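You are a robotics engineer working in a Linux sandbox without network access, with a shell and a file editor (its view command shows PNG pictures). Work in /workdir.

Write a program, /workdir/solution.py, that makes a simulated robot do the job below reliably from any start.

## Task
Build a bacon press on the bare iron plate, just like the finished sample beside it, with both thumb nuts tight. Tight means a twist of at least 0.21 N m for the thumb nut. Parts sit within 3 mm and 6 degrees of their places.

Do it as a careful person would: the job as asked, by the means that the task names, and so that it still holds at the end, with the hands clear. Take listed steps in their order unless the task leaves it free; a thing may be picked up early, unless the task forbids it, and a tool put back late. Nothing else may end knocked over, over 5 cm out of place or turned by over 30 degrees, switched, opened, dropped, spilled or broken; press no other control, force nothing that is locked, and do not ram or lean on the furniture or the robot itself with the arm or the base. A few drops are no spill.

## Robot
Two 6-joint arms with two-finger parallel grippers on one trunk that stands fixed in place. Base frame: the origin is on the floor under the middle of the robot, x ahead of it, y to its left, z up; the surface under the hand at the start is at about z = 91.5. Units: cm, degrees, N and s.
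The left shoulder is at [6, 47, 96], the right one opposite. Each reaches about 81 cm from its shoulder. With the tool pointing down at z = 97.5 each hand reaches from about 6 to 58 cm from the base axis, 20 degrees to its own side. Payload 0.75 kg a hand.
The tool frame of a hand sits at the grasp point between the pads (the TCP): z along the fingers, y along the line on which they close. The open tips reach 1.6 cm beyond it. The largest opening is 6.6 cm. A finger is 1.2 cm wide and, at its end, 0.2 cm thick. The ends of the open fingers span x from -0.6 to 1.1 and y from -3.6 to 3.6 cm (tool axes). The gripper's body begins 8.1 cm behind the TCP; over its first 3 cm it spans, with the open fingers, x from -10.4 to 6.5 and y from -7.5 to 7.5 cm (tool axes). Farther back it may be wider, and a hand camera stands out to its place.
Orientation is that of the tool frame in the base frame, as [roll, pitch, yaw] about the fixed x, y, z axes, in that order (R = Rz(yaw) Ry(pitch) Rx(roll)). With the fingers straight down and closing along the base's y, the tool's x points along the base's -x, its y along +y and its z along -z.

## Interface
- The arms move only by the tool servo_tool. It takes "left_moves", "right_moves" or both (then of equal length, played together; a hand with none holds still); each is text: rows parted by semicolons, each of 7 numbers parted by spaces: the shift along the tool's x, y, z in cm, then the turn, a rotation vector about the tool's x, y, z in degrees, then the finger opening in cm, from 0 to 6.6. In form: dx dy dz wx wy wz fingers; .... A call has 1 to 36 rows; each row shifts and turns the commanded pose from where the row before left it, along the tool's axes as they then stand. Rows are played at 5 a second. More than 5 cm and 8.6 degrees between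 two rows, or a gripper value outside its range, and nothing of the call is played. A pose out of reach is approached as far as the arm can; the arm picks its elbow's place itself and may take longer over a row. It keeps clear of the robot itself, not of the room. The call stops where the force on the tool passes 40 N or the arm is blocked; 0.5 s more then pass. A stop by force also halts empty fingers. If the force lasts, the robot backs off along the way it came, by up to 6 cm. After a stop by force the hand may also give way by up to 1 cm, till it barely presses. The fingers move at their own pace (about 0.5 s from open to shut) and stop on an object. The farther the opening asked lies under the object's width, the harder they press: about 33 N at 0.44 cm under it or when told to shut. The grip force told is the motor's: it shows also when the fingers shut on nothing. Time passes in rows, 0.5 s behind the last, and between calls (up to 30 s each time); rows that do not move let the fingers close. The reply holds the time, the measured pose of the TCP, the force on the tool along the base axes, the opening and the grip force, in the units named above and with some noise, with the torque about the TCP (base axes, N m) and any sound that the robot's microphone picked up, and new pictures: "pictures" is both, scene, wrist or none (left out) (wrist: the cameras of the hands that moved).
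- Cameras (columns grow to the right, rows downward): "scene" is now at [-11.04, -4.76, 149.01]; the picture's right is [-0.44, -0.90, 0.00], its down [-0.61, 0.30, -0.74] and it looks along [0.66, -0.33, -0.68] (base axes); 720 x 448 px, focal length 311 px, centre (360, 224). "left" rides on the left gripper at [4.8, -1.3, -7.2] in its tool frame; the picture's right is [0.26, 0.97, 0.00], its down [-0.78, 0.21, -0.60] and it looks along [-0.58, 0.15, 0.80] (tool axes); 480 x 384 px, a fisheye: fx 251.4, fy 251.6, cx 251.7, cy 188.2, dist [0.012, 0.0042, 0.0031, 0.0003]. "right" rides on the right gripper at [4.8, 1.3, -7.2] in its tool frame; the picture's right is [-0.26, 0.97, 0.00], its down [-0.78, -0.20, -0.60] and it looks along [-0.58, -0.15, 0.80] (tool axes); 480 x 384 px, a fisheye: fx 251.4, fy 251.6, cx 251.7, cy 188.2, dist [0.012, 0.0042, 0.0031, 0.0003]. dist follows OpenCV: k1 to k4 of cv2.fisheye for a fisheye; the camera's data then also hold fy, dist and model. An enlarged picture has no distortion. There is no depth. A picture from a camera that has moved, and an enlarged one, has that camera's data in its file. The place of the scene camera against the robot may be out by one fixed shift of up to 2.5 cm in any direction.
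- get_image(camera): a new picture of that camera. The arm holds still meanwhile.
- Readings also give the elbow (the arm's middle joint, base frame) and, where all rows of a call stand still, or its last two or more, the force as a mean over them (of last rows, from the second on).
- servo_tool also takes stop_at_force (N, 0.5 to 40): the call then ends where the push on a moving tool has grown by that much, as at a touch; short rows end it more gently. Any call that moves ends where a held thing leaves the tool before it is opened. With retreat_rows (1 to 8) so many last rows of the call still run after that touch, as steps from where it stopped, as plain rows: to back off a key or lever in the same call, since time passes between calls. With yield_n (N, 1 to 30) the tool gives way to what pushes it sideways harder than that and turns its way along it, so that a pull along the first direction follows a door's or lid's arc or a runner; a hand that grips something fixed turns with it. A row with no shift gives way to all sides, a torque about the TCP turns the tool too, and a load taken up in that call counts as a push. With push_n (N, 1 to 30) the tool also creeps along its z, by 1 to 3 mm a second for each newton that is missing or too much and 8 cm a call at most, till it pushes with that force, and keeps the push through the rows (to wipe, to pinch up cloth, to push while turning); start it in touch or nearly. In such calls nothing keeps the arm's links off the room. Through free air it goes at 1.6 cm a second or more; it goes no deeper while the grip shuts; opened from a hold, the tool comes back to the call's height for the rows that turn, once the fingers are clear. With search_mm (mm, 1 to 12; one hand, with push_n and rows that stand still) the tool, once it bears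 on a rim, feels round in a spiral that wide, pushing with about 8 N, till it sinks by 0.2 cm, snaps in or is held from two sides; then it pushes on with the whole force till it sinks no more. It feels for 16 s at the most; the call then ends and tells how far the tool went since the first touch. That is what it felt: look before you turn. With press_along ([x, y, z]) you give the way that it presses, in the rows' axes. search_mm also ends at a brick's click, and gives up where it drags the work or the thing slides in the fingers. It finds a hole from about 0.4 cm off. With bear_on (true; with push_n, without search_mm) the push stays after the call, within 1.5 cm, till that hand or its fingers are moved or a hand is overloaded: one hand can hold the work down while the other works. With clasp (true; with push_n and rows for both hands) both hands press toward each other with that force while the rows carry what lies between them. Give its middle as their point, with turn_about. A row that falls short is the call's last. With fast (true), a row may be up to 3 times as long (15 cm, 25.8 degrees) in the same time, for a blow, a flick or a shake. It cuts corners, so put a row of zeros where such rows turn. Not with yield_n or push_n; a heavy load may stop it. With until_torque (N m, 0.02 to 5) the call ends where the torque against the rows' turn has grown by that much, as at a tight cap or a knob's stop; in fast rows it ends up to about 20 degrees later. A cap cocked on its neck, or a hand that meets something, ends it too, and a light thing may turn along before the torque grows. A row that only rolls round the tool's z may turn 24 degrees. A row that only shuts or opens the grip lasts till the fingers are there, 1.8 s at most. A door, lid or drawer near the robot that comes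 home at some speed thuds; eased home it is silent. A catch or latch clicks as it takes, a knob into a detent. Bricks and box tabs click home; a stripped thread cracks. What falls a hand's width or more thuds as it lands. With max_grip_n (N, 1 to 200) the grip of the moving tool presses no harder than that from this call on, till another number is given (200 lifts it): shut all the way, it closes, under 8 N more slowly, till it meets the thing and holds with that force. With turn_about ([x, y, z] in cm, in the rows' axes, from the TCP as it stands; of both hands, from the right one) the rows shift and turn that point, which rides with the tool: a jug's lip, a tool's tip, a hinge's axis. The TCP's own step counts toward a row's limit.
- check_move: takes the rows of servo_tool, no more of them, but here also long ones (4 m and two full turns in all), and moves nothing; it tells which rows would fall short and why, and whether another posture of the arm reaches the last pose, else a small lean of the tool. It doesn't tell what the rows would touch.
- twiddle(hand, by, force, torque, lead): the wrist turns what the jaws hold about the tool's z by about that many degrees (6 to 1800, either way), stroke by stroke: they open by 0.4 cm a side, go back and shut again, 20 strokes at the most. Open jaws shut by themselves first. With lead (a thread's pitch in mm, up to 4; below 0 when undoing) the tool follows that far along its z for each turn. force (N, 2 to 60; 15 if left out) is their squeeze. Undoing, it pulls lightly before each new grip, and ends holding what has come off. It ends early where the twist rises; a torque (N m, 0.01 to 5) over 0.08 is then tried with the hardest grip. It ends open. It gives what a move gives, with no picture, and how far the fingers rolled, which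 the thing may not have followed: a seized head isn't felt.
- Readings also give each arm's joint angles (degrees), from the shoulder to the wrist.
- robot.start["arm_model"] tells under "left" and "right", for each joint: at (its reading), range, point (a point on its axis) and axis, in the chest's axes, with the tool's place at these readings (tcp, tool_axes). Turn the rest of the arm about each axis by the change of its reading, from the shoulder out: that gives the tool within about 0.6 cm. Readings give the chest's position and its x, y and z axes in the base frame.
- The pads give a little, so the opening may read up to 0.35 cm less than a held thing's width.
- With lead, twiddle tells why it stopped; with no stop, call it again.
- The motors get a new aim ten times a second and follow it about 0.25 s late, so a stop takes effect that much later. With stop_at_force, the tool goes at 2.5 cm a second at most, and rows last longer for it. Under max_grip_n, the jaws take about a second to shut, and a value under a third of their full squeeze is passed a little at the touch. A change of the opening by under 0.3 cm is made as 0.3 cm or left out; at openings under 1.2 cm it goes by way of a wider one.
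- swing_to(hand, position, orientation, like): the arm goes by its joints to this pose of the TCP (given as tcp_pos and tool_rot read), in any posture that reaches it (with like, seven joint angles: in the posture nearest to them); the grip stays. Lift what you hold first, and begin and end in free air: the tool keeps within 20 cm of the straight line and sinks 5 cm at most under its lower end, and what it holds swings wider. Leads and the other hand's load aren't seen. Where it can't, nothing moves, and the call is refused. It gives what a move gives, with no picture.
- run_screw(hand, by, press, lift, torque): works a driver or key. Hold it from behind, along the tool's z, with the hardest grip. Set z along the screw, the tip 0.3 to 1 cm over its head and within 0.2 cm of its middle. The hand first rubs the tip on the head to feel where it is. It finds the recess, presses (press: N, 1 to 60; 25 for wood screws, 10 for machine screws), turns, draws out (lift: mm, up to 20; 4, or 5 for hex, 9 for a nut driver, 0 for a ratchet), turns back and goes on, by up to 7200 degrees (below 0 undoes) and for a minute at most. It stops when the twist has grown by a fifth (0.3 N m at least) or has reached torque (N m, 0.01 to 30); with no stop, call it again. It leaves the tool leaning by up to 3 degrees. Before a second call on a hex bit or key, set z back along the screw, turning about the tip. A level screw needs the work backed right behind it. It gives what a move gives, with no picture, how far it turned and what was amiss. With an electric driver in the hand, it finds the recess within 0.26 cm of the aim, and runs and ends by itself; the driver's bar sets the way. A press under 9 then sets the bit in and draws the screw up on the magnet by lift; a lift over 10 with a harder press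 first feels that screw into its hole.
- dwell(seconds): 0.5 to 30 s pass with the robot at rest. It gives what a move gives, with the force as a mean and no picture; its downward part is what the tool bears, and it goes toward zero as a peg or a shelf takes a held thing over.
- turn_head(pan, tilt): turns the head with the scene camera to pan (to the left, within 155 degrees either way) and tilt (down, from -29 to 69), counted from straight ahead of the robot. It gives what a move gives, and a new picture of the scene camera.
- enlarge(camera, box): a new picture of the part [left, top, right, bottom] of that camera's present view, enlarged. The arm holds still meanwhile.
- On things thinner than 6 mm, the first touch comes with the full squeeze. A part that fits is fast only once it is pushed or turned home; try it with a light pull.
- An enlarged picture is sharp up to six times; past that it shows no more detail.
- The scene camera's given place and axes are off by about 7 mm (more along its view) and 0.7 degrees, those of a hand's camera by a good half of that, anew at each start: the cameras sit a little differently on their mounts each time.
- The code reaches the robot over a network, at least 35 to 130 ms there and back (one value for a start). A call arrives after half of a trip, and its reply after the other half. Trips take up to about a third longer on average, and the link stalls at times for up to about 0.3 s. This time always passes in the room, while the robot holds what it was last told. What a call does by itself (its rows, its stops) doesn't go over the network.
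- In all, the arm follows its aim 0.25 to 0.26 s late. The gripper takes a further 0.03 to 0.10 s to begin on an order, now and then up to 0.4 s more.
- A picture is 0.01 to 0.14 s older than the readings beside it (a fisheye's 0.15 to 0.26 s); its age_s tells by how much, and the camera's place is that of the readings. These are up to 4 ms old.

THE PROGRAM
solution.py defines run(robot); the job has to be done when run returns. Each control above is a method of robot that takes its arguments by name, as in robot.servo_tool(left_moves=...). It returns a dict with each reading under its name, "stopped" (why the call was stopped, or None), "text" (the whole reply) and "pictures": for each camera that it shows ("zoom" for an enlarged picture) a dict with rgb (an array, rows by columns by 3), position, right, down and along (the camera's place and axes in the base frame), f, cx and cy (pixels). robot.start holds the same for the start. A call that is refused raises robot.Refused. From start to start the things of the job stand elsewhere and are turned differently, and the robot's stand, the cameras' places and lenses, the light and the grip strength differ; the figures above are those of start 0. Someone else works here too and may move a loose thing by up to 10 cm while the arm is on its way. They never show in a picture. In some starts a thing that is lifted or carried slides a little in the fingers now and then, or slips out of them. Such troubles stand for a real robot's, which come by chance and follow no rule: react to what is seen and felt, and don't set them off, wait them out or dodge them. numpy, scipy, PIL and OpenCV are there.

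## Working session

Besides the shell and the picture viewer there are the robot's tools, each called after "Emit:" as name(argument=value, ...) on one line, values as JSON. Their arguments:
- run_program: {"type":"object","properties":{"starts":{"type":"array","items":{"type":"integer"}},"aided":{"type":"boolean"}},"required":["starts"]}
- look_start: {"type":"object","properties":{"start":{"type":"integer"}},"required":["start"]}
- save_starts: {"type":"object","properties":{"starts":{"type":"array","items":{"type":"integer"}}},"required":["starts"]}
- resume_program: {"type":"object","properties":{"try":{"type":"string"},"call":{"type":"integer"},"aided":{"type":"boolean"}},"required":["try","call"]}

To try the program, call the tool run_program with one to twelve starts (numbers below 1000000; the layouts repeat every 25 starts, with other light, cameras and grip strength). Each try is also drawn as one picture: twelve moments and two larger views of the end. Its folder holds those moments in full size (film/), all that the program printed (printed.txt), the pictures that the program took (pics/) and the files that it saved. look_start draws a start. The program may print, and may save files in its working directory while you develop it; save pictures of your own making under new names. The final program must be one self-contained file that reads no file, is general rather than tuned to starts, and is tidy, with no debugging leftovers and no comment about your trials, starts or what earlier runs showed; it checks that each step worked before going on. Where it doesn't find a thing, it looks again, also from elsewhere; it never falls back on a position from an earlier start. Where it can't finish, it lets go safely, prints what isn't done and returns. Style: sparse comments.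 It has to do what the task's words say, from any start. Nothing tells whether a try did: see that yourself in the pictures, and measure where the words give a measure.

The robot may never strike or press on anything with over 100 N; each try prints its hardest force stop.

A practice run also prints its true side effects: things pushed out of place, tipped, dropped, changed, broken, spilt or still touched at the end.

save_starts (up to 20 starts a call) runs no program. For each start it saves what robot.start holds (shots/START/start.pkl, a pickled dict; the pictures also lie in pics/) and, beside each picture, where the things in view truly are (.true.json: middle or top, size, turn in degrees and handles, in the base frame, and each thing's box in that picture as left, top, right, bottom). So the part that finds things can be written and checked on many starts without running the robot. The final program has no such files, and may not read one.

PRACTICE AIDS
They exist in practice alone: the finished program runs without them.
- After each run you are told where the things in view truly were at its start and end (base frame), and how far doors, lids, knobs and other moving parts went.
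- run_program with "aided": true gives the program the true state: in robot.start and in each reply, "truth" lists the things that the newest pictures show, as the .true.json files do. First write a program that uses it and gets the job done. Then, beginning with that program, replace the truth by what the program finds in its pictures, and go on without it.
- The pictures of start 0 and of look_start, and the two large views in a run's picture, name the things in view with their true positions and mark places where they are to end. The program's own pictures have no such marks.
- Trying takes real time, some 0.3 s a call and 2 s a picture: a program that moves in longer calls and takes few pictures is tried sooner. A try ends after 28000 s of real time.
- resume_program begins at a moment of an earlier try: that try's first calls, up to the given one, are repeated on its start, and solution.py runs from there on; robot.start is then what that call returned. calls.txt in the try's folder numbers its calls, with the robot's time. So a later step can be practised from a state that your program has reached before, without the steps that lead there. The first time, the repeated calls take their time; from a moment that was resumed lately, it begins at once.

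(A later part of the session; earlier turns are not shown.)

Emit:
run_program(starts=[148,149,150,151,152,153,154,155,156,157,158,159])

```text
start 148: the program ran to its end; ended at 1220 s after 928 calls; force stops 0; side effects: none; picture: runs/037_start148/film.png
truly, at the start (base frame, cm): bacon press plate middle [52.0, -7.1, 96.9], turned -2.0 degrees; press weight middle [44.6, 15.4, 92.1], turned -65.0 degrees; copper heat shield middle [35.5, 19.7, 92.0], turned -86.0 degrees; walnut grip middle [43.0, -24.6, 92.5], turned -94.0 degrees; steel spacer middle [53.8, -17.6, 93.2], turned 43.0 degrees; brass ferrule middle [32.8, -22.4, 92.3], turned -67.0 degrees; steel spacer middle [39.4, -14.8, 93.2], turned 98.0 degrees; brass ferrule middle [38.0, -34.8, 92.3], turned 28.0 degrees; thumb nut middle [41.1, 4.7, 92.2], turned 51.0 degrees; thumb nut middle [38.1, -4.2, 92.2], turned 71.0 degrees
truly, at the end (base frame, cm): bacon press plate middle [41.9, -28.4, 96.9], turned 57.0 degrees; press weight middle [42.0, -28.3, 93.3], turned 58.0 degrees; copper heat shield middle [41.9, -28.3, 97.0], turned -123.0 degrees; walnut grip middle [42.0, -28.4, 100.1], turned -123.0 degrees; steel spacer middle [39.4, -32.4, 95.6], turned 27.0 degrees; brass ferrule middle [44.4, -24.4, 98.3], turned -80.0 degrees; steel spacer middle [44.5, -24.4, 95.6], turned 138.0 degrees; brass ferrule middle [39.4, -32.3, 98.3], turned 27.0 degrees; thumb nut middle [44.5, -24.4, 101.8], turned 33.0 degrees; thumb nut middle [39.4, -32.3, 101.8], turned 4.0 degrees
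Setback: the left arm stopped (stopped in row 4 (left hand): the held thing left the tool; the commanded pose is now the measured one).
The press is built and both nuts are tight.

start 149: the program ran to its end; ended at 572 s after 323 calls; force stops 0; side effects: none; picture: runs/037_start149/film.png
truly, at the start (base frame, cm): bacon press plate middle [46.5, -7.2, 96.9], turned -91.0 degrees; press weight middle [42.8, 12.4, 92.1], turned 92.0 degrees; copper heat shield middle [34.7, 11.4, 92.0], turned -100.0 degrees; walnut grip middle [58.1, -24.9, 92.5], turned -100.0 degrees; steel spacer middle [60.9, -11.4, 93.2], turned 135.0 degrees; brass ferrule middle [45.2, -38.8, 92.3], turned -178.0 degrees; steel spacer middle [37.8, -29.6, 93.2], turned -26.0 degrees; brass ferrule middle [52.5, -19.8, 92.3], turned -81.0 degrees; thumb nut middle [35.7, -5.0, 92.2], turned 76.0 degrees; thumb nut middle [40.1, -21.5, 92.2], turned -171.0 degrees
truly, at the end (base frame, cm): bacon press plate middle [39.6, -22.5, 96.9], turned -103.0 degrees; press weight middle [32.9, -25.4, 93.0], turned 57.0 degrees; copper heat shield middle [34.7, 11.4, 92.0], turned -100.0 degrees; walnut grip middle [58.1, -24.9, 92.5], turned -100.0 degrees; steel spacer middle [60.9, -11.4, 93.2], turned 135.0 degrees; brass ferrule middle [45.2, -38.8, 92.3], turned -178.0 degrees; steel spacer middle [51.9, -35.9, 93.2], turned -41.0 degrees; brass ferrule middle [52.5, -19.8, 92.3], turned -81.0 degrees; thumb nut middle [51.8, -43.5, 92.2], turned 25.0 degrees; thumb nut middle [41.9, -45.7, 92.2], turned -169.0 degrees
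Setback: the right arm stopped (stopped in row 4 (right hand): the held thing left the tool; the commanded pose is now the measured one).
Setback: the right arm stopped (stopped in row 36 (right hand): the held thing left the tool; the commanded pose is now the measured one).
Setback: no weight can be reached.
Setback: no weight can be reached.
Setback: no weight can be reached.
Setback: no weight can be reached.
Setback: no weight can be reached.
Setback: no weight can be reached.
Setback: no weight can be reached.
Setback: no weight can be reached.
Setback: no weight can be reached.
Setback: no weight can be reached.
Setback: no weight can be reached.
Setback: no weight can be reached.
Setback: no weight can be reached.
Setback: no weight can be reached.
Setback: no weight can be reached.
Setback: no weight can be reached.
Setback: no weight can be reached.
Setback: no weight can be reached.
Setback: no weight can be reached.
Setback: no weight can be reached.
Setback: no weight can be reached.
Setback: no weight can be reached.
Setback: no weight can be reached.
Giving up: too much has gone wrong.
Not done: mounting a weight, mounting a spacer, mounting a spacer, mounting a shield, mounting a ferrule, mounting a ferrule, mounting a grip, mounting a nut, mounting a nut, tightening the nuts.

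start 150: the program ran to its end; ended at 1007 s after 741 calls; force stops 0; side effects: none; picture: runs/037_start150/film.png
truly, at the start (base frame, cm): bacon press plate middle [43.5, -14.9, 96.9], turned -96.0 degrees; press weight middle [44.0, 5.0, 92.1], turned -83.0 degrees; copper heat shield middle [34.7, 2.7, 92.0], turned -102.0 degrees; walnut grip middle [47.5, -32.4, 92.5], turned -88.0 degrees; steel spacer middle [40.0, -38.7, 93.2], turned 83.0 degrees; brass ferrule middle [51.5, -44.5, 92.3], turned -129.0 degrees; steel spacer middle [39.4, -27.7, 93.2], turned -180.0 degrees; brass ferrule middle [59.8, -34.3, 92.3], turned 13.0 degrees; thumb nut middle [33.8, -9.5, 92.2], turned -110.0 degrees; thumb nut middle [33.6, -24.9, 92.2], turned -91.0 degrees
truly, at the end (base frame, cm): bacon press plate middle [43.2, -25.1, 96.9], turned -96.0 degrees; press weight middle [43.3, -25.1, 93.3], turned 84.0 degrees; copper heat shield middle [43.1, -25.0, 97.0], turned -96.0 degrees; walnut grip middle [43.3, -25.2, 100.1], turned 84.0 degrees; steel spacer middle [43.8, -20.4, 95.6], turned -148.0 degrees; brass ferrule middle [42.7, -29.8, 98.3], turned -107.0 degrees; steel spacer middle [42.8, -29.8, 95.6], turned -51.0 degrees; brass ferrule middle [43.7, -20.4, 98.3], turned 35.0 degrees; thumb nut middle [42.7, -29.8, 101.8], turned -179.0 degrees; thumb nut middle [43.7, -20.5, 101.8], turned -69.0 degrees
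Setback: the right arm stopped (stopped in row 9 (right hand): the held thing left the tool; the commanded pose is now the measured one).
The press is built and both nuts are tight.

start 151: the program ran to its end; ended at 1069 s after 830 calls; force stops 0; side effects: none; picture: runs/037_start151/film.png
truly, at the start (base frame, cm): bacon press plate middle [45.6, -12.1, 96.9], turned -94.0 degrees; press weight middle [44.0, 8.4, 92.1], turned -96.0 degrees; copper heat shield middle [34.2, 10.4, 92.0], turned -78.0 degrees; walnut grip middle [44.7, -29.9, 92.5], turned -112.0 degrees; steel spacer middle [45.9, -41.1, 93.2], turned 27.0 degrees; brass ferrule middle [38.7, -45.6, 92.3], turned 34.0 degrees; steel spacer middle [33.3, -22.2, 93.2], turned -97.0 degrees; brass ferrule middle [59.3, -20.7, 92.3], turned -179.0 degrees; thumb nut middle [34.1, -1.1, 92.2], turned 125.0 degrees; thumb nut middle [34.5, -11.1, 92.2], turned -50.0 degrees
truly, at the end (base frame, cm): bacon press plate middle [42.7, -25.1, 96.9], turned -85.0 degrees; press weight middle [42.8, -25.2, 93.3], turned -85.0 degrees; copper heat shield middle [42.8, -25.2, 97.0], turned -85.0 degrees; walnut grip middle [42.8, -25.2, 100.1], turned 95.0 degrees; steel spacer middle [43.1, -29.8, 95.6], turned 43.0 degrees; brass ferrule middle [43.1, -29.8, 98.3], turned 57.0 degrees; steel spacer middle [42.3, -20.4, 95.6], turned 138.0 degrees; brass ferrule middle [42.3, -20.5, 98.3], turned -170.0 degrees; thumb nut middle [43.1, -29.8, 101.8], turned 57.0 degrees; thumb nut middle [42.3, -20.4, 101.8], turned -101.0 degrees
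The press is built and both nuts are tight.

start 152: the program ran to its end; ended at 1165 s after 870 calls; force stops 0; side effects: none; picture: runs/037_start152/film.png
truly, at the start (base frame, cm): bacon press plate middle [54.6, -0.7, 96.9], turned -172.0 degrees; press weight middle [50.8, 20.3, 92.1], turned -81.0 degrees; copper heat shield middle [42.8, 18.0, 92.0], turned 91.0 degrees; walnut grip middle [59.1, -19.4, 92.5], turned -96.0 degrees; steel spacer middle [41.4, 3.2, 93.2], turned -69.0 degrees; brass ferrule middle [51.7, -18.1, 92.3], turned 85.0 degrees; steel spacer middle [46.4, -17.6, 93.2], turned 158.0 degrees; brass ferrule middle [55.9, -34.3, 92.3], turned 111.0 degrees; thumb nut middle [38.8, -1.1, 92.2], turned -1.0 degrees; thumb nut middle [40.8, -10.5, 92.2], turned 26.0 degrees
truly, at the end (base frame, cm): bacon press plate middle [43.1, -30.2, 96.9], turned -111.0 degrees; press weight middle [43.0, -30.3, 93.3], turned -111.0 degrees; copper heat shield middle [43.2, -30.2, 97.0], turned 69.0 degrees; walnut grip middle [43.1, -30.2, 100.1], turned -111.0 degrees; steel spacer middle [44.8, -25.8, 95.6], turned -47.0 degrees; brass ferrule middle [44.8, -25.8, 98.3], turned -157.0 degrees; steel spacer middle [41.4, -34.5, 95.6], turned 136.0 degrees; brass ferrule middle [41.4, -34.6, 98.3], turned 119.0 degrees; thumb nut middle [44.8, -25.8, 101.8], turned -60.0 degrees; thumb nut middle [41.4, -34.6, 101.8], turned -31.0 degrees
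Setback: the fingers missed the grip.
The press is built and both nuts are tight.

start 153: the program ran to its end; ended at 1224 s after 916 calls; force stops 0; side effects: none; picture: runs/037_start153/film.png
truly, at the start (base frame, cm): bacon press plate middle [50.0, -4.9, 96.9], turned -180.0 degrees; press weight middle [44.4, 9.6, 92.1], turned -105.0 degrees; copper heat shield middle [33.5, 15.4, 92.0], turned -84.0 degrees; walnut grip middle [48.2, -21.5, 92.5], turned -67.0 degrees; steel spacer middle [37.0, -14.2, 93.2], turned 173.0 degrees; brass ferrule middle [46.1, -34.6, 92.3], turned 71.0 degrees; steel spacer middle [61.1, -20.2, 93.2], turned -150.0 degrees; brass ferrule middle [33.1, -18.7, 92.3], turned -130.0 degrees; thumb nut middle [37.0, 3.7, 92.2], turned -92.0 degrees; thumb nut middle [36.5, -1.7, 92.2], turned -119.0 degrees; finished sample press middle [56.5, 12.5, 97.1], turned -90.0 degrees
truly, at the end (base frame, cm): bacon press plate middle [40.8, -24.0, 96.9], turned -132.0 degrees; press weight middle [40.9, -24.0, 93.3], turned -133.0 degrees; copper heat shield middle [40.7, -24.0, 97.0], turned -132.0 degrees; walnut grip middle [40.7, -24.1, 100.1], turned -131.0 degrees; steel spacer middle [37.7, -27.5, 95.6], turned -146.0 degrees; brass ferrule middle [44.0, -20.5, 98.3], turned -46.0 degrees; steel spacer middle [44.0, -20.6, 95.6], turned -127.0 degrees; brass ferrule middle [37.7, -27.5, 98.3], turned -146.0 degrees; thumb nut middle [37.6, -27.5, 101.8], turned -137.0 degrees; thumb nut middle [43.9, -20.5, 101.8], turned -170.0 degrees
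Setback: the right arm stopped (stopped in row 8 (right hand): the held thing left the tool; the commanded pose is now the measured one).
Setback: the right arm stopped (stopped in row 11 (right hand): the held thing left the tool; the commanded pose is now the measured one).
The press is built and both nuts are tight.

start 154: the program ran to its end; ended at 1836 s after 1416 calls; force stops 0; side effects: none; picture: runs/037_start154/film.png
truly, at the start (base frame, cm): bacon press plate middle [45.4, -8.0, 96.9], turned -89.0 degrees; press weight middle [42.0, 13.3, 92.1], turned -94.0 degrees; copper heat shield middle [34.2, 11.0, 92.0], turned -83.0 degrees; walnut grip middle [48.1, -29.8, 92.5], turned -86.0 degrees; steel spacer middle [58.7, -13.3, 93.2], turned 5.0 degrees; brass ferrule middle [34.5, -13.7, 92.3], turned 39.0 degrees; steel spacer middle [39.5, -38.9, 93.2], turned 27.0 degrees; brass ferrule middle [41.9, -33.0, 92.3], turned -61.0 degrees; thumb nut middle [31.4, -4.8, 92.2], turned 120.0 degrees; thumb nut middle [36.1, -22.0, 92.2], turned -81.0 degrees
truly, at the end (base frame, cm): bacon press plate middle [43.6, -24.4, 96.9], turned -94.0 degrees; press weight middle [43.5, -24.4, 93.3], turned -94.0 degrees; copper heat shield middle [43.7, -24.4, 97.0], turned -94.0 degrees; walnut grip middle [43.7, -24.4, 100.1], turned -94.0 degrees; steel spacer middle [44.0, -19.7, 95.6], turned 15.0 degrees; brass ferrule middle [44.0, -19.7, 98.3], turned 18.0 degrees; steel spacer middle [43.3, -29.0, 95.6], turned 53.0 degrees; brass ferrule middle [43.4, -29.1, 98.3], turned -64.0 degrees; thumb nut middle [43.9, -19.7, 101.8], turned 53.0 degrees; thumb nut middle [43.3, -29.0, 101.8], turned -138.0 degrees
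Setback: the shield sticks on the stud.
Setback: the shield sticks on the stud.
Setback: the shield sticks on the stud.
The press is built and both nuts are tight.

start 155: the program ran to its end; ended at 1220 s after 918 calls; force stops 0; side effects: none; picture: runs/037_start155/film.png
truly, at the start (base frame, cm): bacon press plate middle [44.2, -2.7, 96.9], turned -84.0 degrees; press weight middle [44.6, 19.3, 92.1], turned 78.0 degrees; copper heat shield middle [35.4, 18.8, 92.0], turned -106.0 degrees; walnut grip middle [43.0, -21.7, 92.5], turned -97.0 degrees; steel spacer middle [49.3, -32.8, 93.2], turned 38.0 degrees; brass ferrule middle [60.9, -3.0, 92.3], turned -157.0 degrees; steel spacer middle [33.2, -14.0, 93.2], turned -34.0 degrees; brass ferrule middle [43.1, -33.0, 92.3], turned 27.0 degrees; thumb nut middle [35.3, 3.2, 92.2], turned 174.0 degrees; thumb nut middle [30.0, -1.1, 92.2], turned -101.0 degrees; finished sample press middle [56.5, 17.5, 97.1], turned -90.0 degrees
truly, at the end (base frame, cm): bacon press plate middle [40.0, -19.2, 96.9], turned -89.0 degrees; press weight middle [40.0, -19.1, 93.3], turned 91.0 degrees; copper heat shield middle [39.9, -19.2, 97.0], turned 91.0 degrees; walnut grip middle [40.0, -19.1, 100.1], turned -89.0 degrees; steel spacer middle [39.9, -14.5, 95.6], turned 63.0 degrees; brass ferrule middle [39.9, -14.5, 98.3], turned -125.0 degrees; steel spacer middle [40.2, -23.9, 95.6], turned -38.0 degrees; brass ferrule middle [40.2, -23.9, 98.3], turned 35.0 degrees; thumb nut middle [35.3, 3.2, 92.2], turned 174.0 degrees; thumb nut middle [30.0, -1.1, 92.2], turned -101.0 degrees
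Setback: the fingers missed the plate.
Setback: the fingers missed the plate.
Setback: the fingers missed the plate.
Setback: the fingers missed the plate.
Setback: the fingers missed the plate.
Setback: the fingers missed the plate.
Setback: the fingers missed the plate.
Setback: the fingers missed the plate.
Setback: the fingers missed the plate.
Setback: the fingers missed the plate.
Setback: the fingers missed the plate.
Setback: the fingers missed the plate.
Setback: the fingers missed the plate.
Setback: the fingers missed the plate.
Setback: the fingers missed the plate.
Setback: the fingers missed the plate.
Setback: the fingers missed the plate.
Setback: the fingers missed the plate.
Setback: the fingers missed the plate.
Setback: the fingers missed the plate.
Setback: the fingers missed the plate.
Setback: the fingers missed the plate.
Setback: the fingers missed the plate.
Setback: the fingers missed the plate.
Setback: the fingers missed the plate.
Giving up: too much has gone wrong.
Not done: mounting a nut, mounting a nut, tightening the nuts.

start 156: the program ran to its end; ended at 968 s after 671 calls; force stops 0; side effects: none; picture: runs/037_start156/film.png
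truly, at the start (base frame, cm): bacon press plate middle [45.1, -8.3, 96.9], turned -89.0 degrees; press weight middle [46.0, 10.8, 92.1], turned 90.0 degrees; copper heat shield middle [37.5, 13.7, 92.0], turned -114.0 degrees; walnut grip middle [48.9, -28.4, 92.5], turned -76.0 degrees; steel spacer middle [37.2, -31.1, 93.2], turned -109.0 degrees; brass ferrule middle [36.0, -25.7, 92.3], turned 144.0 degrees; steel spacer middle [58.9, -11.5, 93.2], turned 175.0 degrees; brass ferrule middle [55.8, -24.2, 92.3], turned -39.0 degrees; thumb nut middle [34.1, -5.9, 92.2], turned -125.0 degrees; thumb nut middle [35.9, -20.8, 92.2], turned 137.0 degrees
truly, at the end (base frame, cm): bacon press plate middle [44.9, -25.1, 96.9], turned -86.0 degrees; press weight middle [45.0, -25.1, 93.3], turned 94.0 degrees; copper heat shield middle [44.8, -25.1, 97.0], turned -86.0 degrees; walnut grip middle [44.8, -25.2, 100.1], turned -86.0 degrees; steel spacer middle [45.2, -29.9, 95.6], turned 95.0 degrees; brass ferrule middle [45.2, -29.8, 98.3], turned 39.0 degrees; steel spacer middle [44.6, -20.5, 95.6], turned -172.0 degrees; brass ferrule middle [44.6, -20.4, 98.3], turned -44.0 degrees; thumb nut middle [45.2, -29.8, 101.8], turned 165.0 degrees; thumb nut middle [44.6, -20.5, 101.8], turned -42.0 degrees
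The press is built and both nuts are tight.

start 157: the program ran to its end; ended at 1184 s after 905 calls; force stops 2, the hardest at 46 N; side effects: none; picture: runs/037_start157/film.png
truly, at the start (base frame, cm): bacon press plate middle [52.5, 2.3, 96.9], turned -154.0 degrees; press weight middle [43.5, 19.5, 92.1], turned -76.0 degrees; copper heat shield middle [32.9, 27.1, 92.0], turned 79.0 degrees; walnut grip middle [46.4, -17.0, 92.5], turned -125.0 degrees; steel spacer middle [45.4, -26.8, 93.2], turned 40.0 degrees; brass ferrule middle [35.1, 2.7, 92.3], turned -128.0 degrees; steel spacer middle [31.9, -11.2, 93.2], turned 15.0 degrees; brass ferrule middle [35.9, -30.2, 92.3], turned 147.0 degrees; thumb nut middle [29.7, 17.0, 92.2], turned -5.0 degrees; thumb nut middle [38.7, -4.2, 92.2], turned 32.0 degrees; finished sample press middle [56.5, 22.5, 97.1], turned -90.0 degrees
truly, at the end (base frame, cm): bacon press plate middle [41.7, -25.6, 96.9], turned -104.0 degrees; press weight middle [41.6, -25.5, 93.3], turned -104.0 degrees; copper heat shield middle [35.2, -17.2, 92.0], turned -122.0 degrees; walnut grip middle [53.0, -41.9, 92.5], turned -157.0 degrees; steel spacer middle [42.8, -21.0, 95.6], turned 69.0 degrees; brass ferrule middle [35.1, 2.7, 92.3], turned -128.0 degrees; steel spacer middle [40.5, -30.1, 95.6], turned 15.0 degrees; brass ferrule middle [41.0, -40.0, 92.3], turned 127.0 degrees; thumb nut middle [29.7, 17.0, 92.2], turned -5.0 degrees; thumb nut middle [41.1, -47.8, 92.2], turned -21.0 degrees; finished sample press middle [56.5, 22.5, 97.1], turned -90.0 degrees
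Setback: the right arm stopped (stopped in row 15 (right hand): the held thing left the tool; the commanded pose is now the measured one).
Setback: the right arm stopped (stopped in row 5 (right hand): the force on the tool passed its limit at 45 N (the readings are from after the stop); the commanded pose is now the measured one).
Setback: the fingers do not get down to the shield.
Setback: the fingers do not get down to the shield.
Setback: the fingers do not get down to the shield.
Setback: the fingers do not get down to the shield.
Setback: the fingers do not get down to the shield.
Setback: the right arm stopped (stopped in row 4 (right hand): the force on the tool passed its limit at 46 N (the readings are from after the stop); the commanded pose is now the measured one).
Setback: the fingers do not get down to the shield.
Setback: the fingers do not get down to the shield.
Setback: the fingers do not get down to the shield.
Setback: the fingers do not get down to the shield.
Setback: the fingers do not get down to the shield.
Setback: the fingers do not get down to the shield.
Setback: the fingers do not get down to the shield.
Setback: the fingers do not get down to the shield.
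Setback: the fingers do not get down to the shield.
Setback: the fingers do not get down to the shield.
Setback: the fingers do not get down to the shield.
Setback: the fingers do not get down to the shield.
Setback: the fingers do not get down to the shield.
Setback: the fingers do not get down to the shield.
Setback: the fingers do not get down to the shield.
Setback: the fingers do not get down to the shield.
Setback: the fingers do not get down to the shield.
Giving up: too much has gone wrong.
Not done: mounting a shield, mounting a ferrule, mounting a ferrule, mounting a grip, mounting a nut, mounting a nut, tightening the nuts.

start 158: the program ran to its end; ended at 1594 s after 816 calls; force stops 0; side effects: bp nut0 on the floor; picture: runs/037_start158/film.png
truly, at the start (base frame, cm): bacon press plate middle [48.6, -10.6, 96.9], turned 88.0 degrees; press weight middle [47.8, 8.5, 92.1], turned -80.0 degrees; copper heat shield middle [40.0, 10.5, 92.0], turned -88.0 degrees; walnut grip middle [58.0, -28.0, 92.5], turned -92.0 degrees; steel spacer middle [48.2, -36.9, 93.2], turned -77.0 degrees; brass ferrule middle [45.8, -30.7, 92.3], turned -125.0 degrees; steel spacer middle [59.2, -13.4, 93.2], turned 85.0 degrees; brass ferrule middle [38.6, -17.5, 92.3], turned -98.0 degrees; thumb nut middle [38.6, -9.8, 92.2], turned -34.0 degrees; thumb nut middle [47.0, -23.3, 92.2], turned 95.0 degrees
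truly, at the end (base frame, cm): bacon press plate middle [46.0, -27.9, 96.9], turned 88.0 degrees; press weight middle [46.0, -27.8, 93.3], turned -92.0 degrees; copper heat shield middle [46.0, -27.8, 97.0], turned -93.0 degrees; walnut grip middle [46.1, -28.0, 100.1], turned -93.0 degrees; steel spacer middle [45.8, -32.6, 95.6], turned -72.0 degrees; brass ferrule middle [45.8, -32.6, 98.3], turned -125.0 degrees; steel spacer middle [46.3, -23.2, 95.6], turned 81.0 degrees; brass ferrule middle [46.2, -23.2, 98.3], turned -125.0 degrees; thumb nut middle [28.8, -1.1, 0.7], turned -46.0 degrees; thumb nut middle [45.8, -32.6, 101.8], turned -156.0 degrees
Setback: the right arm stopped (stopped in row 4 (right hand): the held thing left the tool; the commanded pose is now the measured one).
Setback: the grip does not lie on its seat.
Setback: the right arm stopped (stopped in row 4 (right hand): the held thing left the tool; the commanded pose is now the measured one).
Giving up: the nut is nowhere to be seen.
Not done: mounting a nut, tightening the nuts.

start 159: the program ran to its end; ended at 1181 s after 899 calls; force stops 0; side effects: none; picture: runs/037_start159/film.png
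truly, at the start (base frame, cm): bacon press plate middle [49.6, -7.1, 96.9], turned -91.0 degrees; press weight middle [51.8, 15.8, 92.1], turned -89.0 degrees; copper heat shield middle [41.0, 14.4, 92.0], turned -96.0 degrees; walnut grip middle [50.8, -25.7, 92.5], turned -108.0 degrees; steel spacer middle [59.5, -12.8, 93.2], turned -165.0 degrees; brass ferrule middle [41.9, -40.3, 92.3], turned -54.0 degrees; steel spacer middle [49.7, -35.9, 93.2], turned -157.0 degrees; brass ferrule middle [41.7, -30.0, 92.3], turned -112.0 degrees; thumb nut middle [38.5, 1.6, 92.2], turned 111.0 degrees; thumb nut middle [38.9, -21.9, 92.2], turned -35.0 degrees
truly, at the end (base frame, cm): bacon press plate middle [41.9, -23.9, 96.9], turned -100.0 degrees; press weight middle [41.9, -23.9, 93.3], turned -101.0 degrees; copper heat shield middle [41.8, -23.9, 97.0], turned -100.0 degrees; walnut grip middle [41.9, -24.0, 100.1], turned -101.0 degrees; steel spacer middle [42.7, -19.3, 95.6], turned -146.0 degrees; brass ferrule middle [42.7, -19.3, 98.3], turned -30.0 degrees; steel spacer middle [41.1, -28.5, 95.6], turned -175.0 degrees; brass ferrule middle [41.0, -28.6, 98.3], turned -115.0 degrees; thumb nut middle [42.7, -19.3, 101.8], turned 53.0 degrees; thumb nut middle [41.0, -28.6, 101.8], turned -84.0 degrees
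Setback: the weight is not where it was.
The press is built and both nuts are tight.
```

```bash
cd /workdir && ls && ls src && ls runs | tail -30 && cat solution.py | sed -n 1,500p
```

```text
__pycache__
an1.py
an2.pkl
an2.py
an3.py
an4.py
an5.py
an6.py
an7.py
an8.py
dev.py
drops.py
e1.py
e2.py
e3.py
e4.py
e5.py
e6.py
e7.py
ed.py
final.py
harness.py
kin.py
lib0.py
lib1.py
lib2.py
low0.txt
low1.txt
mc.sh
mc0.txt
mc1.txt
mc2.txt
mcA.txt
mont.py
mt.py
old
pics
runs
sh1.pk
sh2.pk
shots
solution.py
solution_031.py
solution_035.py
src
src_029
src_031
src_035
start0
stub.py
t1.py
t10.py
t11.py
t12.py
t13.py
t14.py
t15.py
t16.py
t17.py
t18.py
t19.py
t2.py
t20.py
t21.py
t22.py
t23.py
t24.py
t25.py
t26.py
t27.py
t28.py
t29.py
t3.py
t30.py
t31.py
t32.py
t33.py
t34.py
t35.py
t36.py
t37.py
t38.py
t39.py
t3a.txt
t3b.py
t3b.txt
t4.py
t40.py
t41.py
t5.py
t6.py
t7.py
t8.py
t9.py
tab.py
tau.pk
top.py
x1.py
a_geom.py
b_vision.py
c_belief.py
d_arm.py
e_survey.py
f_watch.py
g_plan.py
h_build.py
i_build.py
035_start129
035_start130
035_start131
035_start132
035_start133
035_start134
036_start130
036_start133
036_start135
036_start136
036_start137
036_start138
036_start139
036_start141
036_start142
036_start144
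036_start146
036_start147
037_start148
037_start149
037_start150
037_start151
037_start152
037_start153
037_start154
037_start155
037_start156
037_start157
037_start158
037_start159
"""Builds the bacon press with a self-calibrating two-arm robot. Units: cm and radians."""
from collections import namedtuple
from functools import partial
from itertools import groupby, islice, product

import cv2
import numpy as np
from scipy.optimize import linprog
from scipy.spatial.transform import Rotation

DEG = np.pi / 180
TABLE = 91.5
UP = np.array([0.0, 0.0, 1.0])
HALF_TURN = np.diag([-1.0, -1.0, 1.0, 1.0])


class Setback(Exception):
    """A step went wrong and may be tried again."""


class Hopeless(Exception):
    """The job cannot be finished."""


def cheapest(options):
    return min((option for option in options if option), key=lambda option: option[0], default=None)


# ---------------------------------------------------------------- geometry

def rot(v):
    return cv2.Rodrigues(np.asarray(v, float))[0]


def unrot(R):
    w = np.array([R[2, 1] - R[1, 2], R[0, 2] - R[2, 0], R[1, 0] - R[0, 1]]) / 2
    s, c = np.linalg.norm(w), (np.trace(R) - 1) / 2
    if c < -0.9:
        return Rotation.from_matrix(R).as_rotvec()
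    return w if s < 1e-9 else w * np.arctan2(s, c) / s


def pose(p=(0, 0, 0), R=None):
    T = np.eye(4)
    T[:3, 3] = p
    if R is not None:
        T[:3, :3] = R
    return T


def inv(T):
    return pose(-T[:3, :3].T @ T[:3, 3], T[:3, :3].T)


def step(twist):
    return pose(twist[:3], rot(twist[3:]))


def between(A, B):
    """The twist, in A's axes, that leads from pose A to pose B."""
    D = inv(A) @ B
    return np.r_[D[:3, 3], unrot(D[:3, :3])]


def apply(T, X):
    return np.asarray(X) @ T[:3, :3].T + T[:3, 3]


def flat(xy, yaw=0.0, z=TABLE):
    return pose((xy[0], xy[1], z), rot(UP * yaw))


def shifted(T, d):
    return pose(T[:3, 3] + d, T[:3, :3])


def yaw_of(T):
    return np.arctan2(T[1, 0], T[0, 0])


def heading(v):
    return np.arctan2(v[1], v[0])


def unit(a):
    return np.array([np.cos(a), np.sin(a)])


def wrap(a, period=2 * np.pi):
    return (a + period / 2) % period - period / 2


def facing(yaw, lean=0.0, tilt=0.0):
    """Tool axes: fingers down, the hand camera looking along yaw, fingers leaning that way and tilted to its left."""
    return rot(UP * yaw) @ rot([tilt, 0, 0]) @ rot([0, -lean, 0]) @ np.diag([-1.0, 1.0, -1.0])


# ---------------------------------------------------------------- shapes

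STUD_X, STUD_TOP, SLAB = 4.75, 10.9, 1.2
FINGER_TIP = 1.6


def outline(length, width, r, z, x=0.0):
    """A closed rectangle with rounded corners at height z."""
    points = [[x + sx * (length / 2 - r) + r * np.cos(a), sy * (width / 2 - r) + r * np.sin(a), z]
              for k, (sx, sy) in enumerate(((1, 1), (-1, 1), (-1, -1), (1, -1)))
              for a in np.linspace(k, k + 1, 7 if r else 1) * np.pi / 2]
    return np.array(points + points[:1])


def ring(r, z, x=0.0):
    a = np.linspace(0, 2 * np.pi, 33)
    return np.c_[x + r * np.cos(a), r * np.sin(a), np.full(len(a), z)]


class Block:
    """An upright box with rounded corners, for clearances and for what hides the view."""

    def __init__(self, length, width, r, height, x=0.0):
        self.core, self.r, self.height, self.x = np.array([length, width]) / 2 - r, r, height, x
        self.solid = np.vstack([outline(length, width, r, z, x) for z in (0, height)])

    def distance(self, X):
        side = np.linalg.norm(np.maximum(np.abs(X[..., :2] - [self.x, 0]) - self.core, 0), axis=-1) - self.r
        above = X[..., 2] - self.height
        return np.hypot(np.maximum(side, 0), np.maximum(above, 0)) + np.minimum(np.maximum(side, above), 0)


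class Shape:
    """Convex solids that give silhouettes, and closed lines that show from the side where they run anticlockwise."""

    def __init__(self, size, solids, lines=(), corner=0.0):
        self.length, self.width, self.height = size
        self.solids, self.lines = [np.vstack(s) for s in solids], list(lines)
        self.round, self.small, self.stack = self.length == self.width, self.length < 4, []
        self.blocks = [Block(self.length, self.width, self.width / 2 if self.round else corner, self.height)]
        half = np.array([self.length, self.width]) / 2
        spread = np.vstack([ring(half[0], 0)[:32:4]] if self.round else
                           [np.linspace([-half[0], y, 0], [half[0], y, 0], 11) for y in (-half[1], 0, half[1])])
        self.foot = np.vstack([spread, np.zeros(3)])


def both_ends(lines, height):
    return lines + [line[::-1] * [1, 1, -1] + height * UP for line in lines]


def bar(width, height, edge=0.0):
    holes = [ring(0.39, height, x) for x in (-STUD_X, STUD_X)]
    if not edge:
        top = outline(13.5, width, 0, height)
        return Shape((13.5, width, height), [[outline(13.5, width, 0, 0), top]], both_ends(holes + [top], height))
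    layers = []
    for a in np.linspace(0, np.pi / 2, 5):
        cut, drop = edge * (1 - np.cos(a)), edge * (1 - np.sin(a))
        layers += [outline(13.5 - 2 * cut, width - 2 * cut, edge - cut + 0.01, z) for z in (drop, height - drop)]
    return Shape((13.5, width, height), [layers], both_ends(holes, height))


def sleeve(r, height):
    layers = [ring(r - 0.05, 0), ring(r, 0.05), ring(r, height - 0.05), ring(r - 0.05, height)]
    lines = [ring(0.48, height), ring(0.35, height - 0.12), layers[-1]]
    return Shape((2 * r, 2 * r, height), [layers], both_ends(lines, height))


def thumb_nut():
    underside = [ring(r, z)[::-1] for r, z in ((0.34, 0), (0.77, 0), (1.35, 0.55))]
    return Shape((2.8, 2.8, 1.5), [[ring(1.35, 0.5), ring(1.35, 1.42), ring(1.3, 1.5)]],
                 [ring(0.34, 1.5), ring(1.3, 1.5)] + underside)


def toppled(shape, turn):
    """The shape as it lies after a turn, in degrees, about a level axis."""
    R = rot(np.array(turn) * DEG)
    X = np.vstack(shape.solids + shape.lines) @ R.T
    low, high = X.min(0), X.max(0)
    T = pose(-np.r_[(low + high)[:2] / 2, low[2]], R)
    return Shape((high - low).round(1), [[apply(T, solid)] for solid in shape.solids],
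                 [apply(T, line) for line in shape.lines])


def plate(stack=SLAB):
    """The iron plate, with parts stacked on it up to the given height."""
    slab = [outline(17, 9.5, 1.2, 0), outline(17, 9.5, 1.2, SLAB - 0.1), outline(16.8, 9.3, 1.1, SLAB)]
    studs = [[ring(0.3, stack, x), ring(0.3, STUD_TOP - 0.15, x), ring(0.2, STUD_TOP, x)]
             for x in (-STUD_X, STUD_X) if stack < STUD_TOP - 0.5]
    shape = Shape((17, 9.5, SLAB), [slab] + studs, corner=1.2)
    shape.blocks += [Block(0.6, 0.6, 0.3, STUD_TOP, x) for x in (-STUD_X, STUD_X)]
    shape.stack = [Block(13.5, width, 0, min(stack, top)) for width, top in ((5.2, 2.4), (3.6, 6.1), (2.8, 12))
                   if stack > SLAB]
    shape.blocks += shape.stack
    return shape


SHAPES = {
    'plate': plate(), 'sample': plate(11.2),
    'weight': bar(5.2, 1.2), 'shield': bar(3.6, 1.0), 'grip': bar(2.8, 2.0, 0.5),
    'spacer': sleeve(0.95, 3.4), 'ferrule': sleeve(1.05, 1.6), 'nut': thumb_nut(),
    'tip': Shape((0.6, 0.6, 1.0), [[ring(0.3, 0), ring(0.3, 0.85), ring(0.2, 1.0)]], [ring(0.2, 1.0)]),
}
SHAPES.update({'lying ' + name: toppled(SHAPES[name], (0, -90, 0)) for name in ('spacer', 'ferrule', 'nut')})
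SHAPES.update({'lying ' + name: toppled(SHAPES[name], (90, 0, 0)) for name in ('weight', 'shield', 'grip')})
SHAPES['upturned nut'] = toppled(SHAPES['nut'], (180, 0, 0))
FLANGES = Shape((13.5, 3.2, 1.0), [], [outline(13.5, 3.2, 0, 1.0)[k:k + 2] for k in (0, 2)])


def finger(sign, opening, z):
    """Corners of a finger's section at depth z of the tool frame: outer and inner front, inner and outer back."""
    up = FINGER_TIP - z
    front, back = 0.9 + 0.19 * up, -0.13 - 0.36 * up
    inner, outer = sign * (opening / 2 + 0.098 * up), sign * (opening / 2 + 0.1 + 0.45 * up)
    return np.array([[front, outer, z], [front, inner, z], [back, inner, z], [back, outer, z]])


def finger_solid(sign, opening):
    knuckle = [[x, sign * (opening / 2 + 3.5), -5.5] for x in (-2, 3.2)]
    return np.vstack([finger(sign, opening, FINGER_TIP), finger(sign, opening, -5.5), knuckle])


def finger_cloud(opening):
    """Points on the palm and both fingers, so close together on the outer faces that no stud fits between them."""
    sections = [finger(sign, opening, z) for sign in (-1, 1) for z in np.linspace(FINGER_TIP, -7, 9)]
    faces = [np.linspace(X[0], X[3], int(X[0, 0] - X[3, 0]) + 2)[1:-1] for X in sections]
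    return np.vstack(sections + faces + [PALM])


def finger_edges(opening):
    lines = [np.vstack([finger(s, opening, -3)[0], finger(s, opening, FINGER_TIP)[:3], finger(s, opening, -3)[2]])
             for s in (-1, 1)]
    return Shape((opening, 1, 0), [], lines)


def lattice(low, high, gap):
    axes = [np.linspace(a, b, int(np.ceil((b - a) / gap)) + 1) for a, b in zip(low, high)]
    return np.stack(np.meshgrid(*axes, indexing='ij'), -1).reshape(-1, len(axes))


PALM = lattice((-2.5, -4, -7.1), (2, 4, -7.1), 0.75)
GRIPPER_BODY = np.vstack([lattice((-10.4, -7.5, -8.1), (6.5, 7.5, -8.1), 1.3),
                          lattice((-10.4, -7.5, -11), (6.5, 7.5, -11), 2.5),
                          lattice((4.0, -2, -6.8), (5.8, 2, -6.8), 1.3),
                          lattice((-5, -4, -21), (5, 4, -14), 4)])


# ---------------------------------------------------------------- pictures

def camera_pose(picture):
    axes = Rotation.from_matrix(np.c_[picture['right'], picture['down'], picture['along']])
    return pose(picture['position'], axes.as_matrix())


class View:
    """A picture, with its lens and the edges in it."""

    def __init__(self, picture):
        self.rgb = picture['rgb']
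        self.f, self.centre = picture['f'], np.array([picture['cx'], picture['cy']]) - 0.5
        self.dist = picture.get('dist')
        self.size = np.array(self.rgb.shape[1::-1])
        self.tone = cv2.GaussianBlur(16 * np.sqrt(self.rgb.astype(np.float32) + 8), (0, 0), 0.7)
        self.maps = {}

    def pixels(self, X):
        if self.dist is None:
            return self.centre + self.f * X[..., :2] / np.maximum(X[..., 2:], 0.3)
        r = np.linalg.norm(X[..., :2], axis=-1, keepdims=True) + 1e-9
        a = np.arctan2(r, X[..., 2:])
        return self.centre + self.f * X[..., :2] / r * a * np.polyval(np.r_[self.dist[::-1], 1], a * a)

    def rays(self, U):
        return np.c_[(np.atleast_2d(U) - self.centre) / self.f, np.ones(len(np.atleast_2d(U)))]

    def inside(self, U, margin=3):
        return np.all((U > margin) & (U < self.size - 1 - margin), axis=-1)

    def sample(self, image, U):
        U = U.astype(np.float32)
        return cv2.remap(image, U[..., 0], U[..., 1], cv2.INTER_LINEAR, borderMode=cv2.BORDER_REPLICATE)

    def edge_maps(self, spread):
        """Edge strength in 8 directions, widened to the given number of pixels."""
        if spread not in self.maps:
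            gx, gy = (cv2.Sobel(self.tone, -1, *d, scale=1 / 8) for d in ((1, 0), (0, 1)))
            g = np.sqrt((gx ** 2 + gy ** 2).mean(2))
            sharp = np.maximum(g - 0.7 * cv2.GaussianBlur(g, (0, 0), 3), 0)
            angle = np.arctan2(2 * (gx * gy).sum(2), (gx ** 2 - gy ** 2).sum(2)) / 2
            maps = [sharp / (sharp + 1.5) * np.cos(angle - k * np.pi / 8) ** 8 for k in range(8)]
            maps = [cv2.dilate(m.astype(np.float32), np.ones((spread, spread))) for m in maps]
            self.maps[spread] = np.array([cv2.GaussianBlur(m, (0, 0), 0.3 * spread + 0.3) for m in maps])
        return self.maps[spread]

    def cover(self, solids, grow=3):
        """Mask of what convex solids (in camera axes) hide."""
        mask = np.zeros(self.rgb.shape[:2], np.uint8)
        for X in solids:
            X = X[X[:, 2] > 0.3]
            if len(X) > 2:
                hull = cv2.convexHull(np.clip(self.pixels(X), -2e4, 2e4).astype(np.int32))
                cv2.fillConvexPoly(mask, hull, 1)
        return cv2.dilate(mask, np.ones((2 * grow + 1,) * 2)) > 0


def silhouette(solid, T):
    X = apply(T, solid)
    d = X.mean(0) / np.linalg.norm(X.mean(0))
    a = np.cross(d, [0, 1, 0])
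    plane = np.c_[X @ a, X @ np.cross(d, a)] / np.maximum(X @ d, 0.1)[:, None]
    order = cv2.convexHull((plane * 1000).astype(np.float32), returnPoints=False).ravel()
    return solid[np.r_[order, order[0]]]


def contour(view, shape, T, hidden=None, count=240):
    """Points on the edges that the view should show, with their pixels, normals and motion per twist."""
    lines, eye = [silhouette(s, T) for s in shape.solids], inv(T)[:3, 3]
    lines += [c for c in shape.lines if not shape.solids or np.cross(c[:-1], c[1:]).sum(0) @ (eye - c[0]) > 0]
    A, B = np.vstack([c[:-1] for c in lines]), np.vstack([c[1:] for c in lines])
    ends = [np.clip(view.pixels(apply(T, X)), -view.size, 2 * view.size) for X in (A, B)]
    run = np.r_[0, np.cumsum(np.linalg.norm(ends[1] - ends[0], axis=1) + 1e-9)]
    gap = max(2.0, run[-1] / count)
    at = np.arange(gap / 2, run[-1], gap)
    i = np.searchsorted(run, at) - 1
    along = B[i] - A[i]
    X = A[i] + along * ((at - run[i]) / (run[i + 1] - run[i]))[:, None]
    U = view.pixels(apply(T, X))
    t = view.pixels(apply(T, X + 0.01 * along)) - U
    N = np.c_[t[:, 1], -t[:, 0]] / (np.linalg.norm(t, axis=1, keepdims=True) + 1e-12)
    ok = view.inside(U) & (apply(T, X)[:, 2] > 1)
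    if hidden is not None:
        ok[ok] = ~hidden(apply(T, X[ok]), tuple(U[ok, ::-1].T.astype(int)))
    X, U, N = X[ok], U[ok], N[ok]
    J = np.stack([view.pixels(apply(T @ step(e), X)) - U for e in 1e-4 * np.eye(6)], -1) / 1e-4
    return U, N, J, ok.mean() if len(ok) else 0.0


def root(cov):
    value, vector = np.linalg.eigh(cov)
    return vector * np.sqrt(np.maximum(value, 0))


def rough_match(view, U, N, J, L):
    """Grid search along the three most uncertain ways in which the contour can move."""
    _, size, ways = np.linalg.svd(np.einsum('ni,nij->nj', N, J) @ L / np.sqrt(len(U) / 2), full_matrices=False)
    size, ways = size[:3], ways[:3]
    if size[0] < 1.2:
        return np.zeros(6), 2.0
    spread = 3
    while np.prod(2 * np.ceil(3 * size / spread) + 1) > 15000:
        spread += 2
    axes = [np.arange(-int(3 * s / spread + 0.5), int(3 * s / spread + 0.5) + 1) * spread / max(s, 1e-6) for s in size]
    Z = np.stack(np.meshgrid(*axes), -1).reshape(-1, 3)
    Z = Z[(Z ** 2).sum(1) < 11]
    some = slice(None, None, max(1, len(U) // 110))
    V = U[some] + np.einsum('nij,kj->kni', J[some] @ L @ ways.T, Z)
    V = np.clip(V + 0.5, 0, view.size - 1).astype(int)
    bins = np.round(np.arctan2(N[some, 1], N[some, 0]) / (np.pi / 8)).astype(int) % 8
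    score = view.edge_maps(spread)[bins, V[..., 1], V[..., 0]].mean(1) - 0.004 * (Z ** 2).sum(1)
    return L @ ways.T @ Z[score.argmax()], float(spread)


def edge_peaks(view, U, N, reach):
    """Offsets and strengths of the edges that cross each normal."""
    offsets = np.arange(-reach - 1, reach + 1.1, 0.5)
    line = U[:, None] + offsets[:, None] * N[:, None]
    side = np.c_[-N[:, 1], N[:, 0]][:, None]
    left, middle, right = (view.sample(view.tone, line + k * side) for k in (-1.0, 0.0, 1.0))
    tone = (left + middle + right) / 3
    g = np.sqrt(((tone[:, 2:] - tone[:, :-2]) ** 2).mean(2))
    across = np.sqrt(((right - left)[:, 2:-2] ** 2).mean(2)) / 2
    a, b, c = g[:, :-2], g[:, 1:-1], g[:, 2:]
    peak = (b > a) & (b >= c) & (across < 0.6 * b + 0.3)
    place = offsets[2:-2] + 0.25 * (a - c) / np.minimum(a - 2 * b + c, -1e-6)
    b = np.maximum(b - 0.8, 0)
    return np.where(peak, place, 0), np.where(peak, b / (b + 3), 0)


class Sighting:
    """A shape fitted to a view: its pose T there, and the evidence as a quadratic (H, g) about T."""

    def __init__(self, view, shape, T0, cov, hidden=None):
        self.T, self.score, self.seen = T0, 0.0, 0.0
        self.H, self.g = np.zeros((6, 6)), np.zeros(6)
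        L = root(cov)
        U, N, J, _ = contour(view, shape, T0, hidden)
        if len(U) < 20:
            return
        twist, width = rough_match(view, U, N, J, L)
        for width in (1.5 * width, max(0.6 * width, 1.5), 1.0):
            T = T0 @ step(twist)
            U, N, J, self.seen = contour(view, shape, T, hidden)
            if len(U) < 20:
                return
            place, strength = edge_peaks(view, U, N, np.ceil(2.5 * width))
            A, move, n = np.einsum('ni,nij->nj', N, J), np.zeros(6), np.arange(len(U))
            for w in width * np.array([1.0, 0.85, 0.7, 0.6]):
                fit = strength * np.exp(-0.5 * ((place - (A @ move)[:, None]) / w) ** 2)
                best = fit.argmax(1)
                weight = fit[n, best] * min(1.0, 60 / len(U)) / (0.7 * w) ** 2
                H, g = A.T @ (A * weight[:, None]), A.T @ (weight * place[n, best])
                z = np.linalg.solve(np.eye(6) + L.T @ H @ L, L.T @ (g + H @ twist))
                move = L @ z - twist
            twist = twist + move
        self.T, self.H, self.g = T0 @ step(twist), H, g - H @ move
        self.score = float((strength * np.exp(-0.5 * (place - (A @ move)[:, None]) ** 2)).max(1).mean())


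# ---------------------------------------------------------------- estimates

def nudged(value, twist):
    return value @ step(twist) if value.ndim == 2 else value + twist


class Belief:
    """Poses and joint offsets, six numbers each, with their common covariance (a Kalman filter)."""

    def __init__(self):
        self.value, self.slot, self.P = {}, {}, np.zeros((0, 0))

    def reset(self, key, value, sigma):
        if key not in self.slot:
            self.slot[key] = len(self.P) + np.arange(6)
            self.P = np.pad(self.P, (0, 6))
        self.P[self.slot[key]] = self.P[:, self.slot[key]] = 0
        self.value[key] = value
        self.loosen(key, sigma)

    def loosen(self, key, sigma):
        self.P[self.slot[key], self.slot[key]] += np.square(sigma)

    def predict(self, model):
        T, J = model(self.value), np.zeros((6, len(self.P)))
        for key, slot in self.slot.items():
            for i, e in zip(slot, 1e-5 * np.eye(6)):
                J[:, i] = between(T, model({**self.value, key: nudged(self.value[key], e)})) / 1e-5
        return T, J

    def update(self, model, sighting, floor):
        """Takes in a sighting of model(values), trusting it no further than the covariance floor."""
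        soften = np.linalg.inv(np.eye(6) + sighting.H @ floor)
        H, g = soften @ sighting.H, soften @ sighting.g
        before, change = self.value, np.zeros(len(self.P))
        for _ in range(2):
            T, J = self.predict(model)
            gain = self.P @ J.T @ np.linalg.inv(np.eye(6) + H @ J @ self.P @ J.T)
            change = gain @ (g - H @ (between(sighting.T, T) - J @ change))
            self.value = {key: nudged(before[key], change[slot]) for key, slot in self.slot.items()}
        self.P = self.P - gain @ H @ J @ self.P
        self.P = (self.P + self.P.T) / 2


def on_top(spread, turn):
    """Doubt about a thing that stands on a level surface."""
    return np.array([spread, spread, 0, 0, 0, turn * DEG])


def propped(W):
    """Whether a loose part at W lies or leans on something else than the table."""
    return W[2, 3] > TABLE + 0.25


class Thing:
    """Something whose pose is kept in the belief, relative to what carries it (a hand, the plate or nothing)."""

    def __init__(self, belief, name):
        self.belief, self.name, self.kind, self.upturned = belief, name, name, False
        self.known, self.doubtful, self.strayed, self.carrier = False, False, False, None

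    @property
    def shape(self):
        return SHAPES[self.kind]

    @property
    def kinds(self):
        """The ways in which it may be lying."""
        return [kind for kind in SHAPES if kind.endswith(self.name)] if self.doubtful else [self.kind]

    def put(self, T, sigma, carrier=None):
        self.known, self.carrier = True, carrier
        self.belief.reset(self, T, sigma * np.r_[np.ones(5), not self.shape.round])

    def locate(self, values=None):
        values = values or self.belief.value
        return self.carrier.locate(values) @ values[self] if self.carrier else values[self]

    @property
    def xy(self):
        return self.locate()[:2, 3]

    @property
    def top(self):
        return self.locate()[2, 3] - TABLE + self.shape.height

    def distance(self, X):
        X = apply(inv(self.locate()), X)
        return np.min([block.distance(X) for block in self.shape.blocks], axis=0)


# ---------------------------------------------------------------- arms

JOINTS = [0, 1, 3, 4, 5, 6]
STICKING = np.array([[-0.12, 0, -0.3, -0.12, -0.35, -0.15], [0.12, 0.15, 0.65, 0.12, 0.15, 0.15]]) * DEG
```

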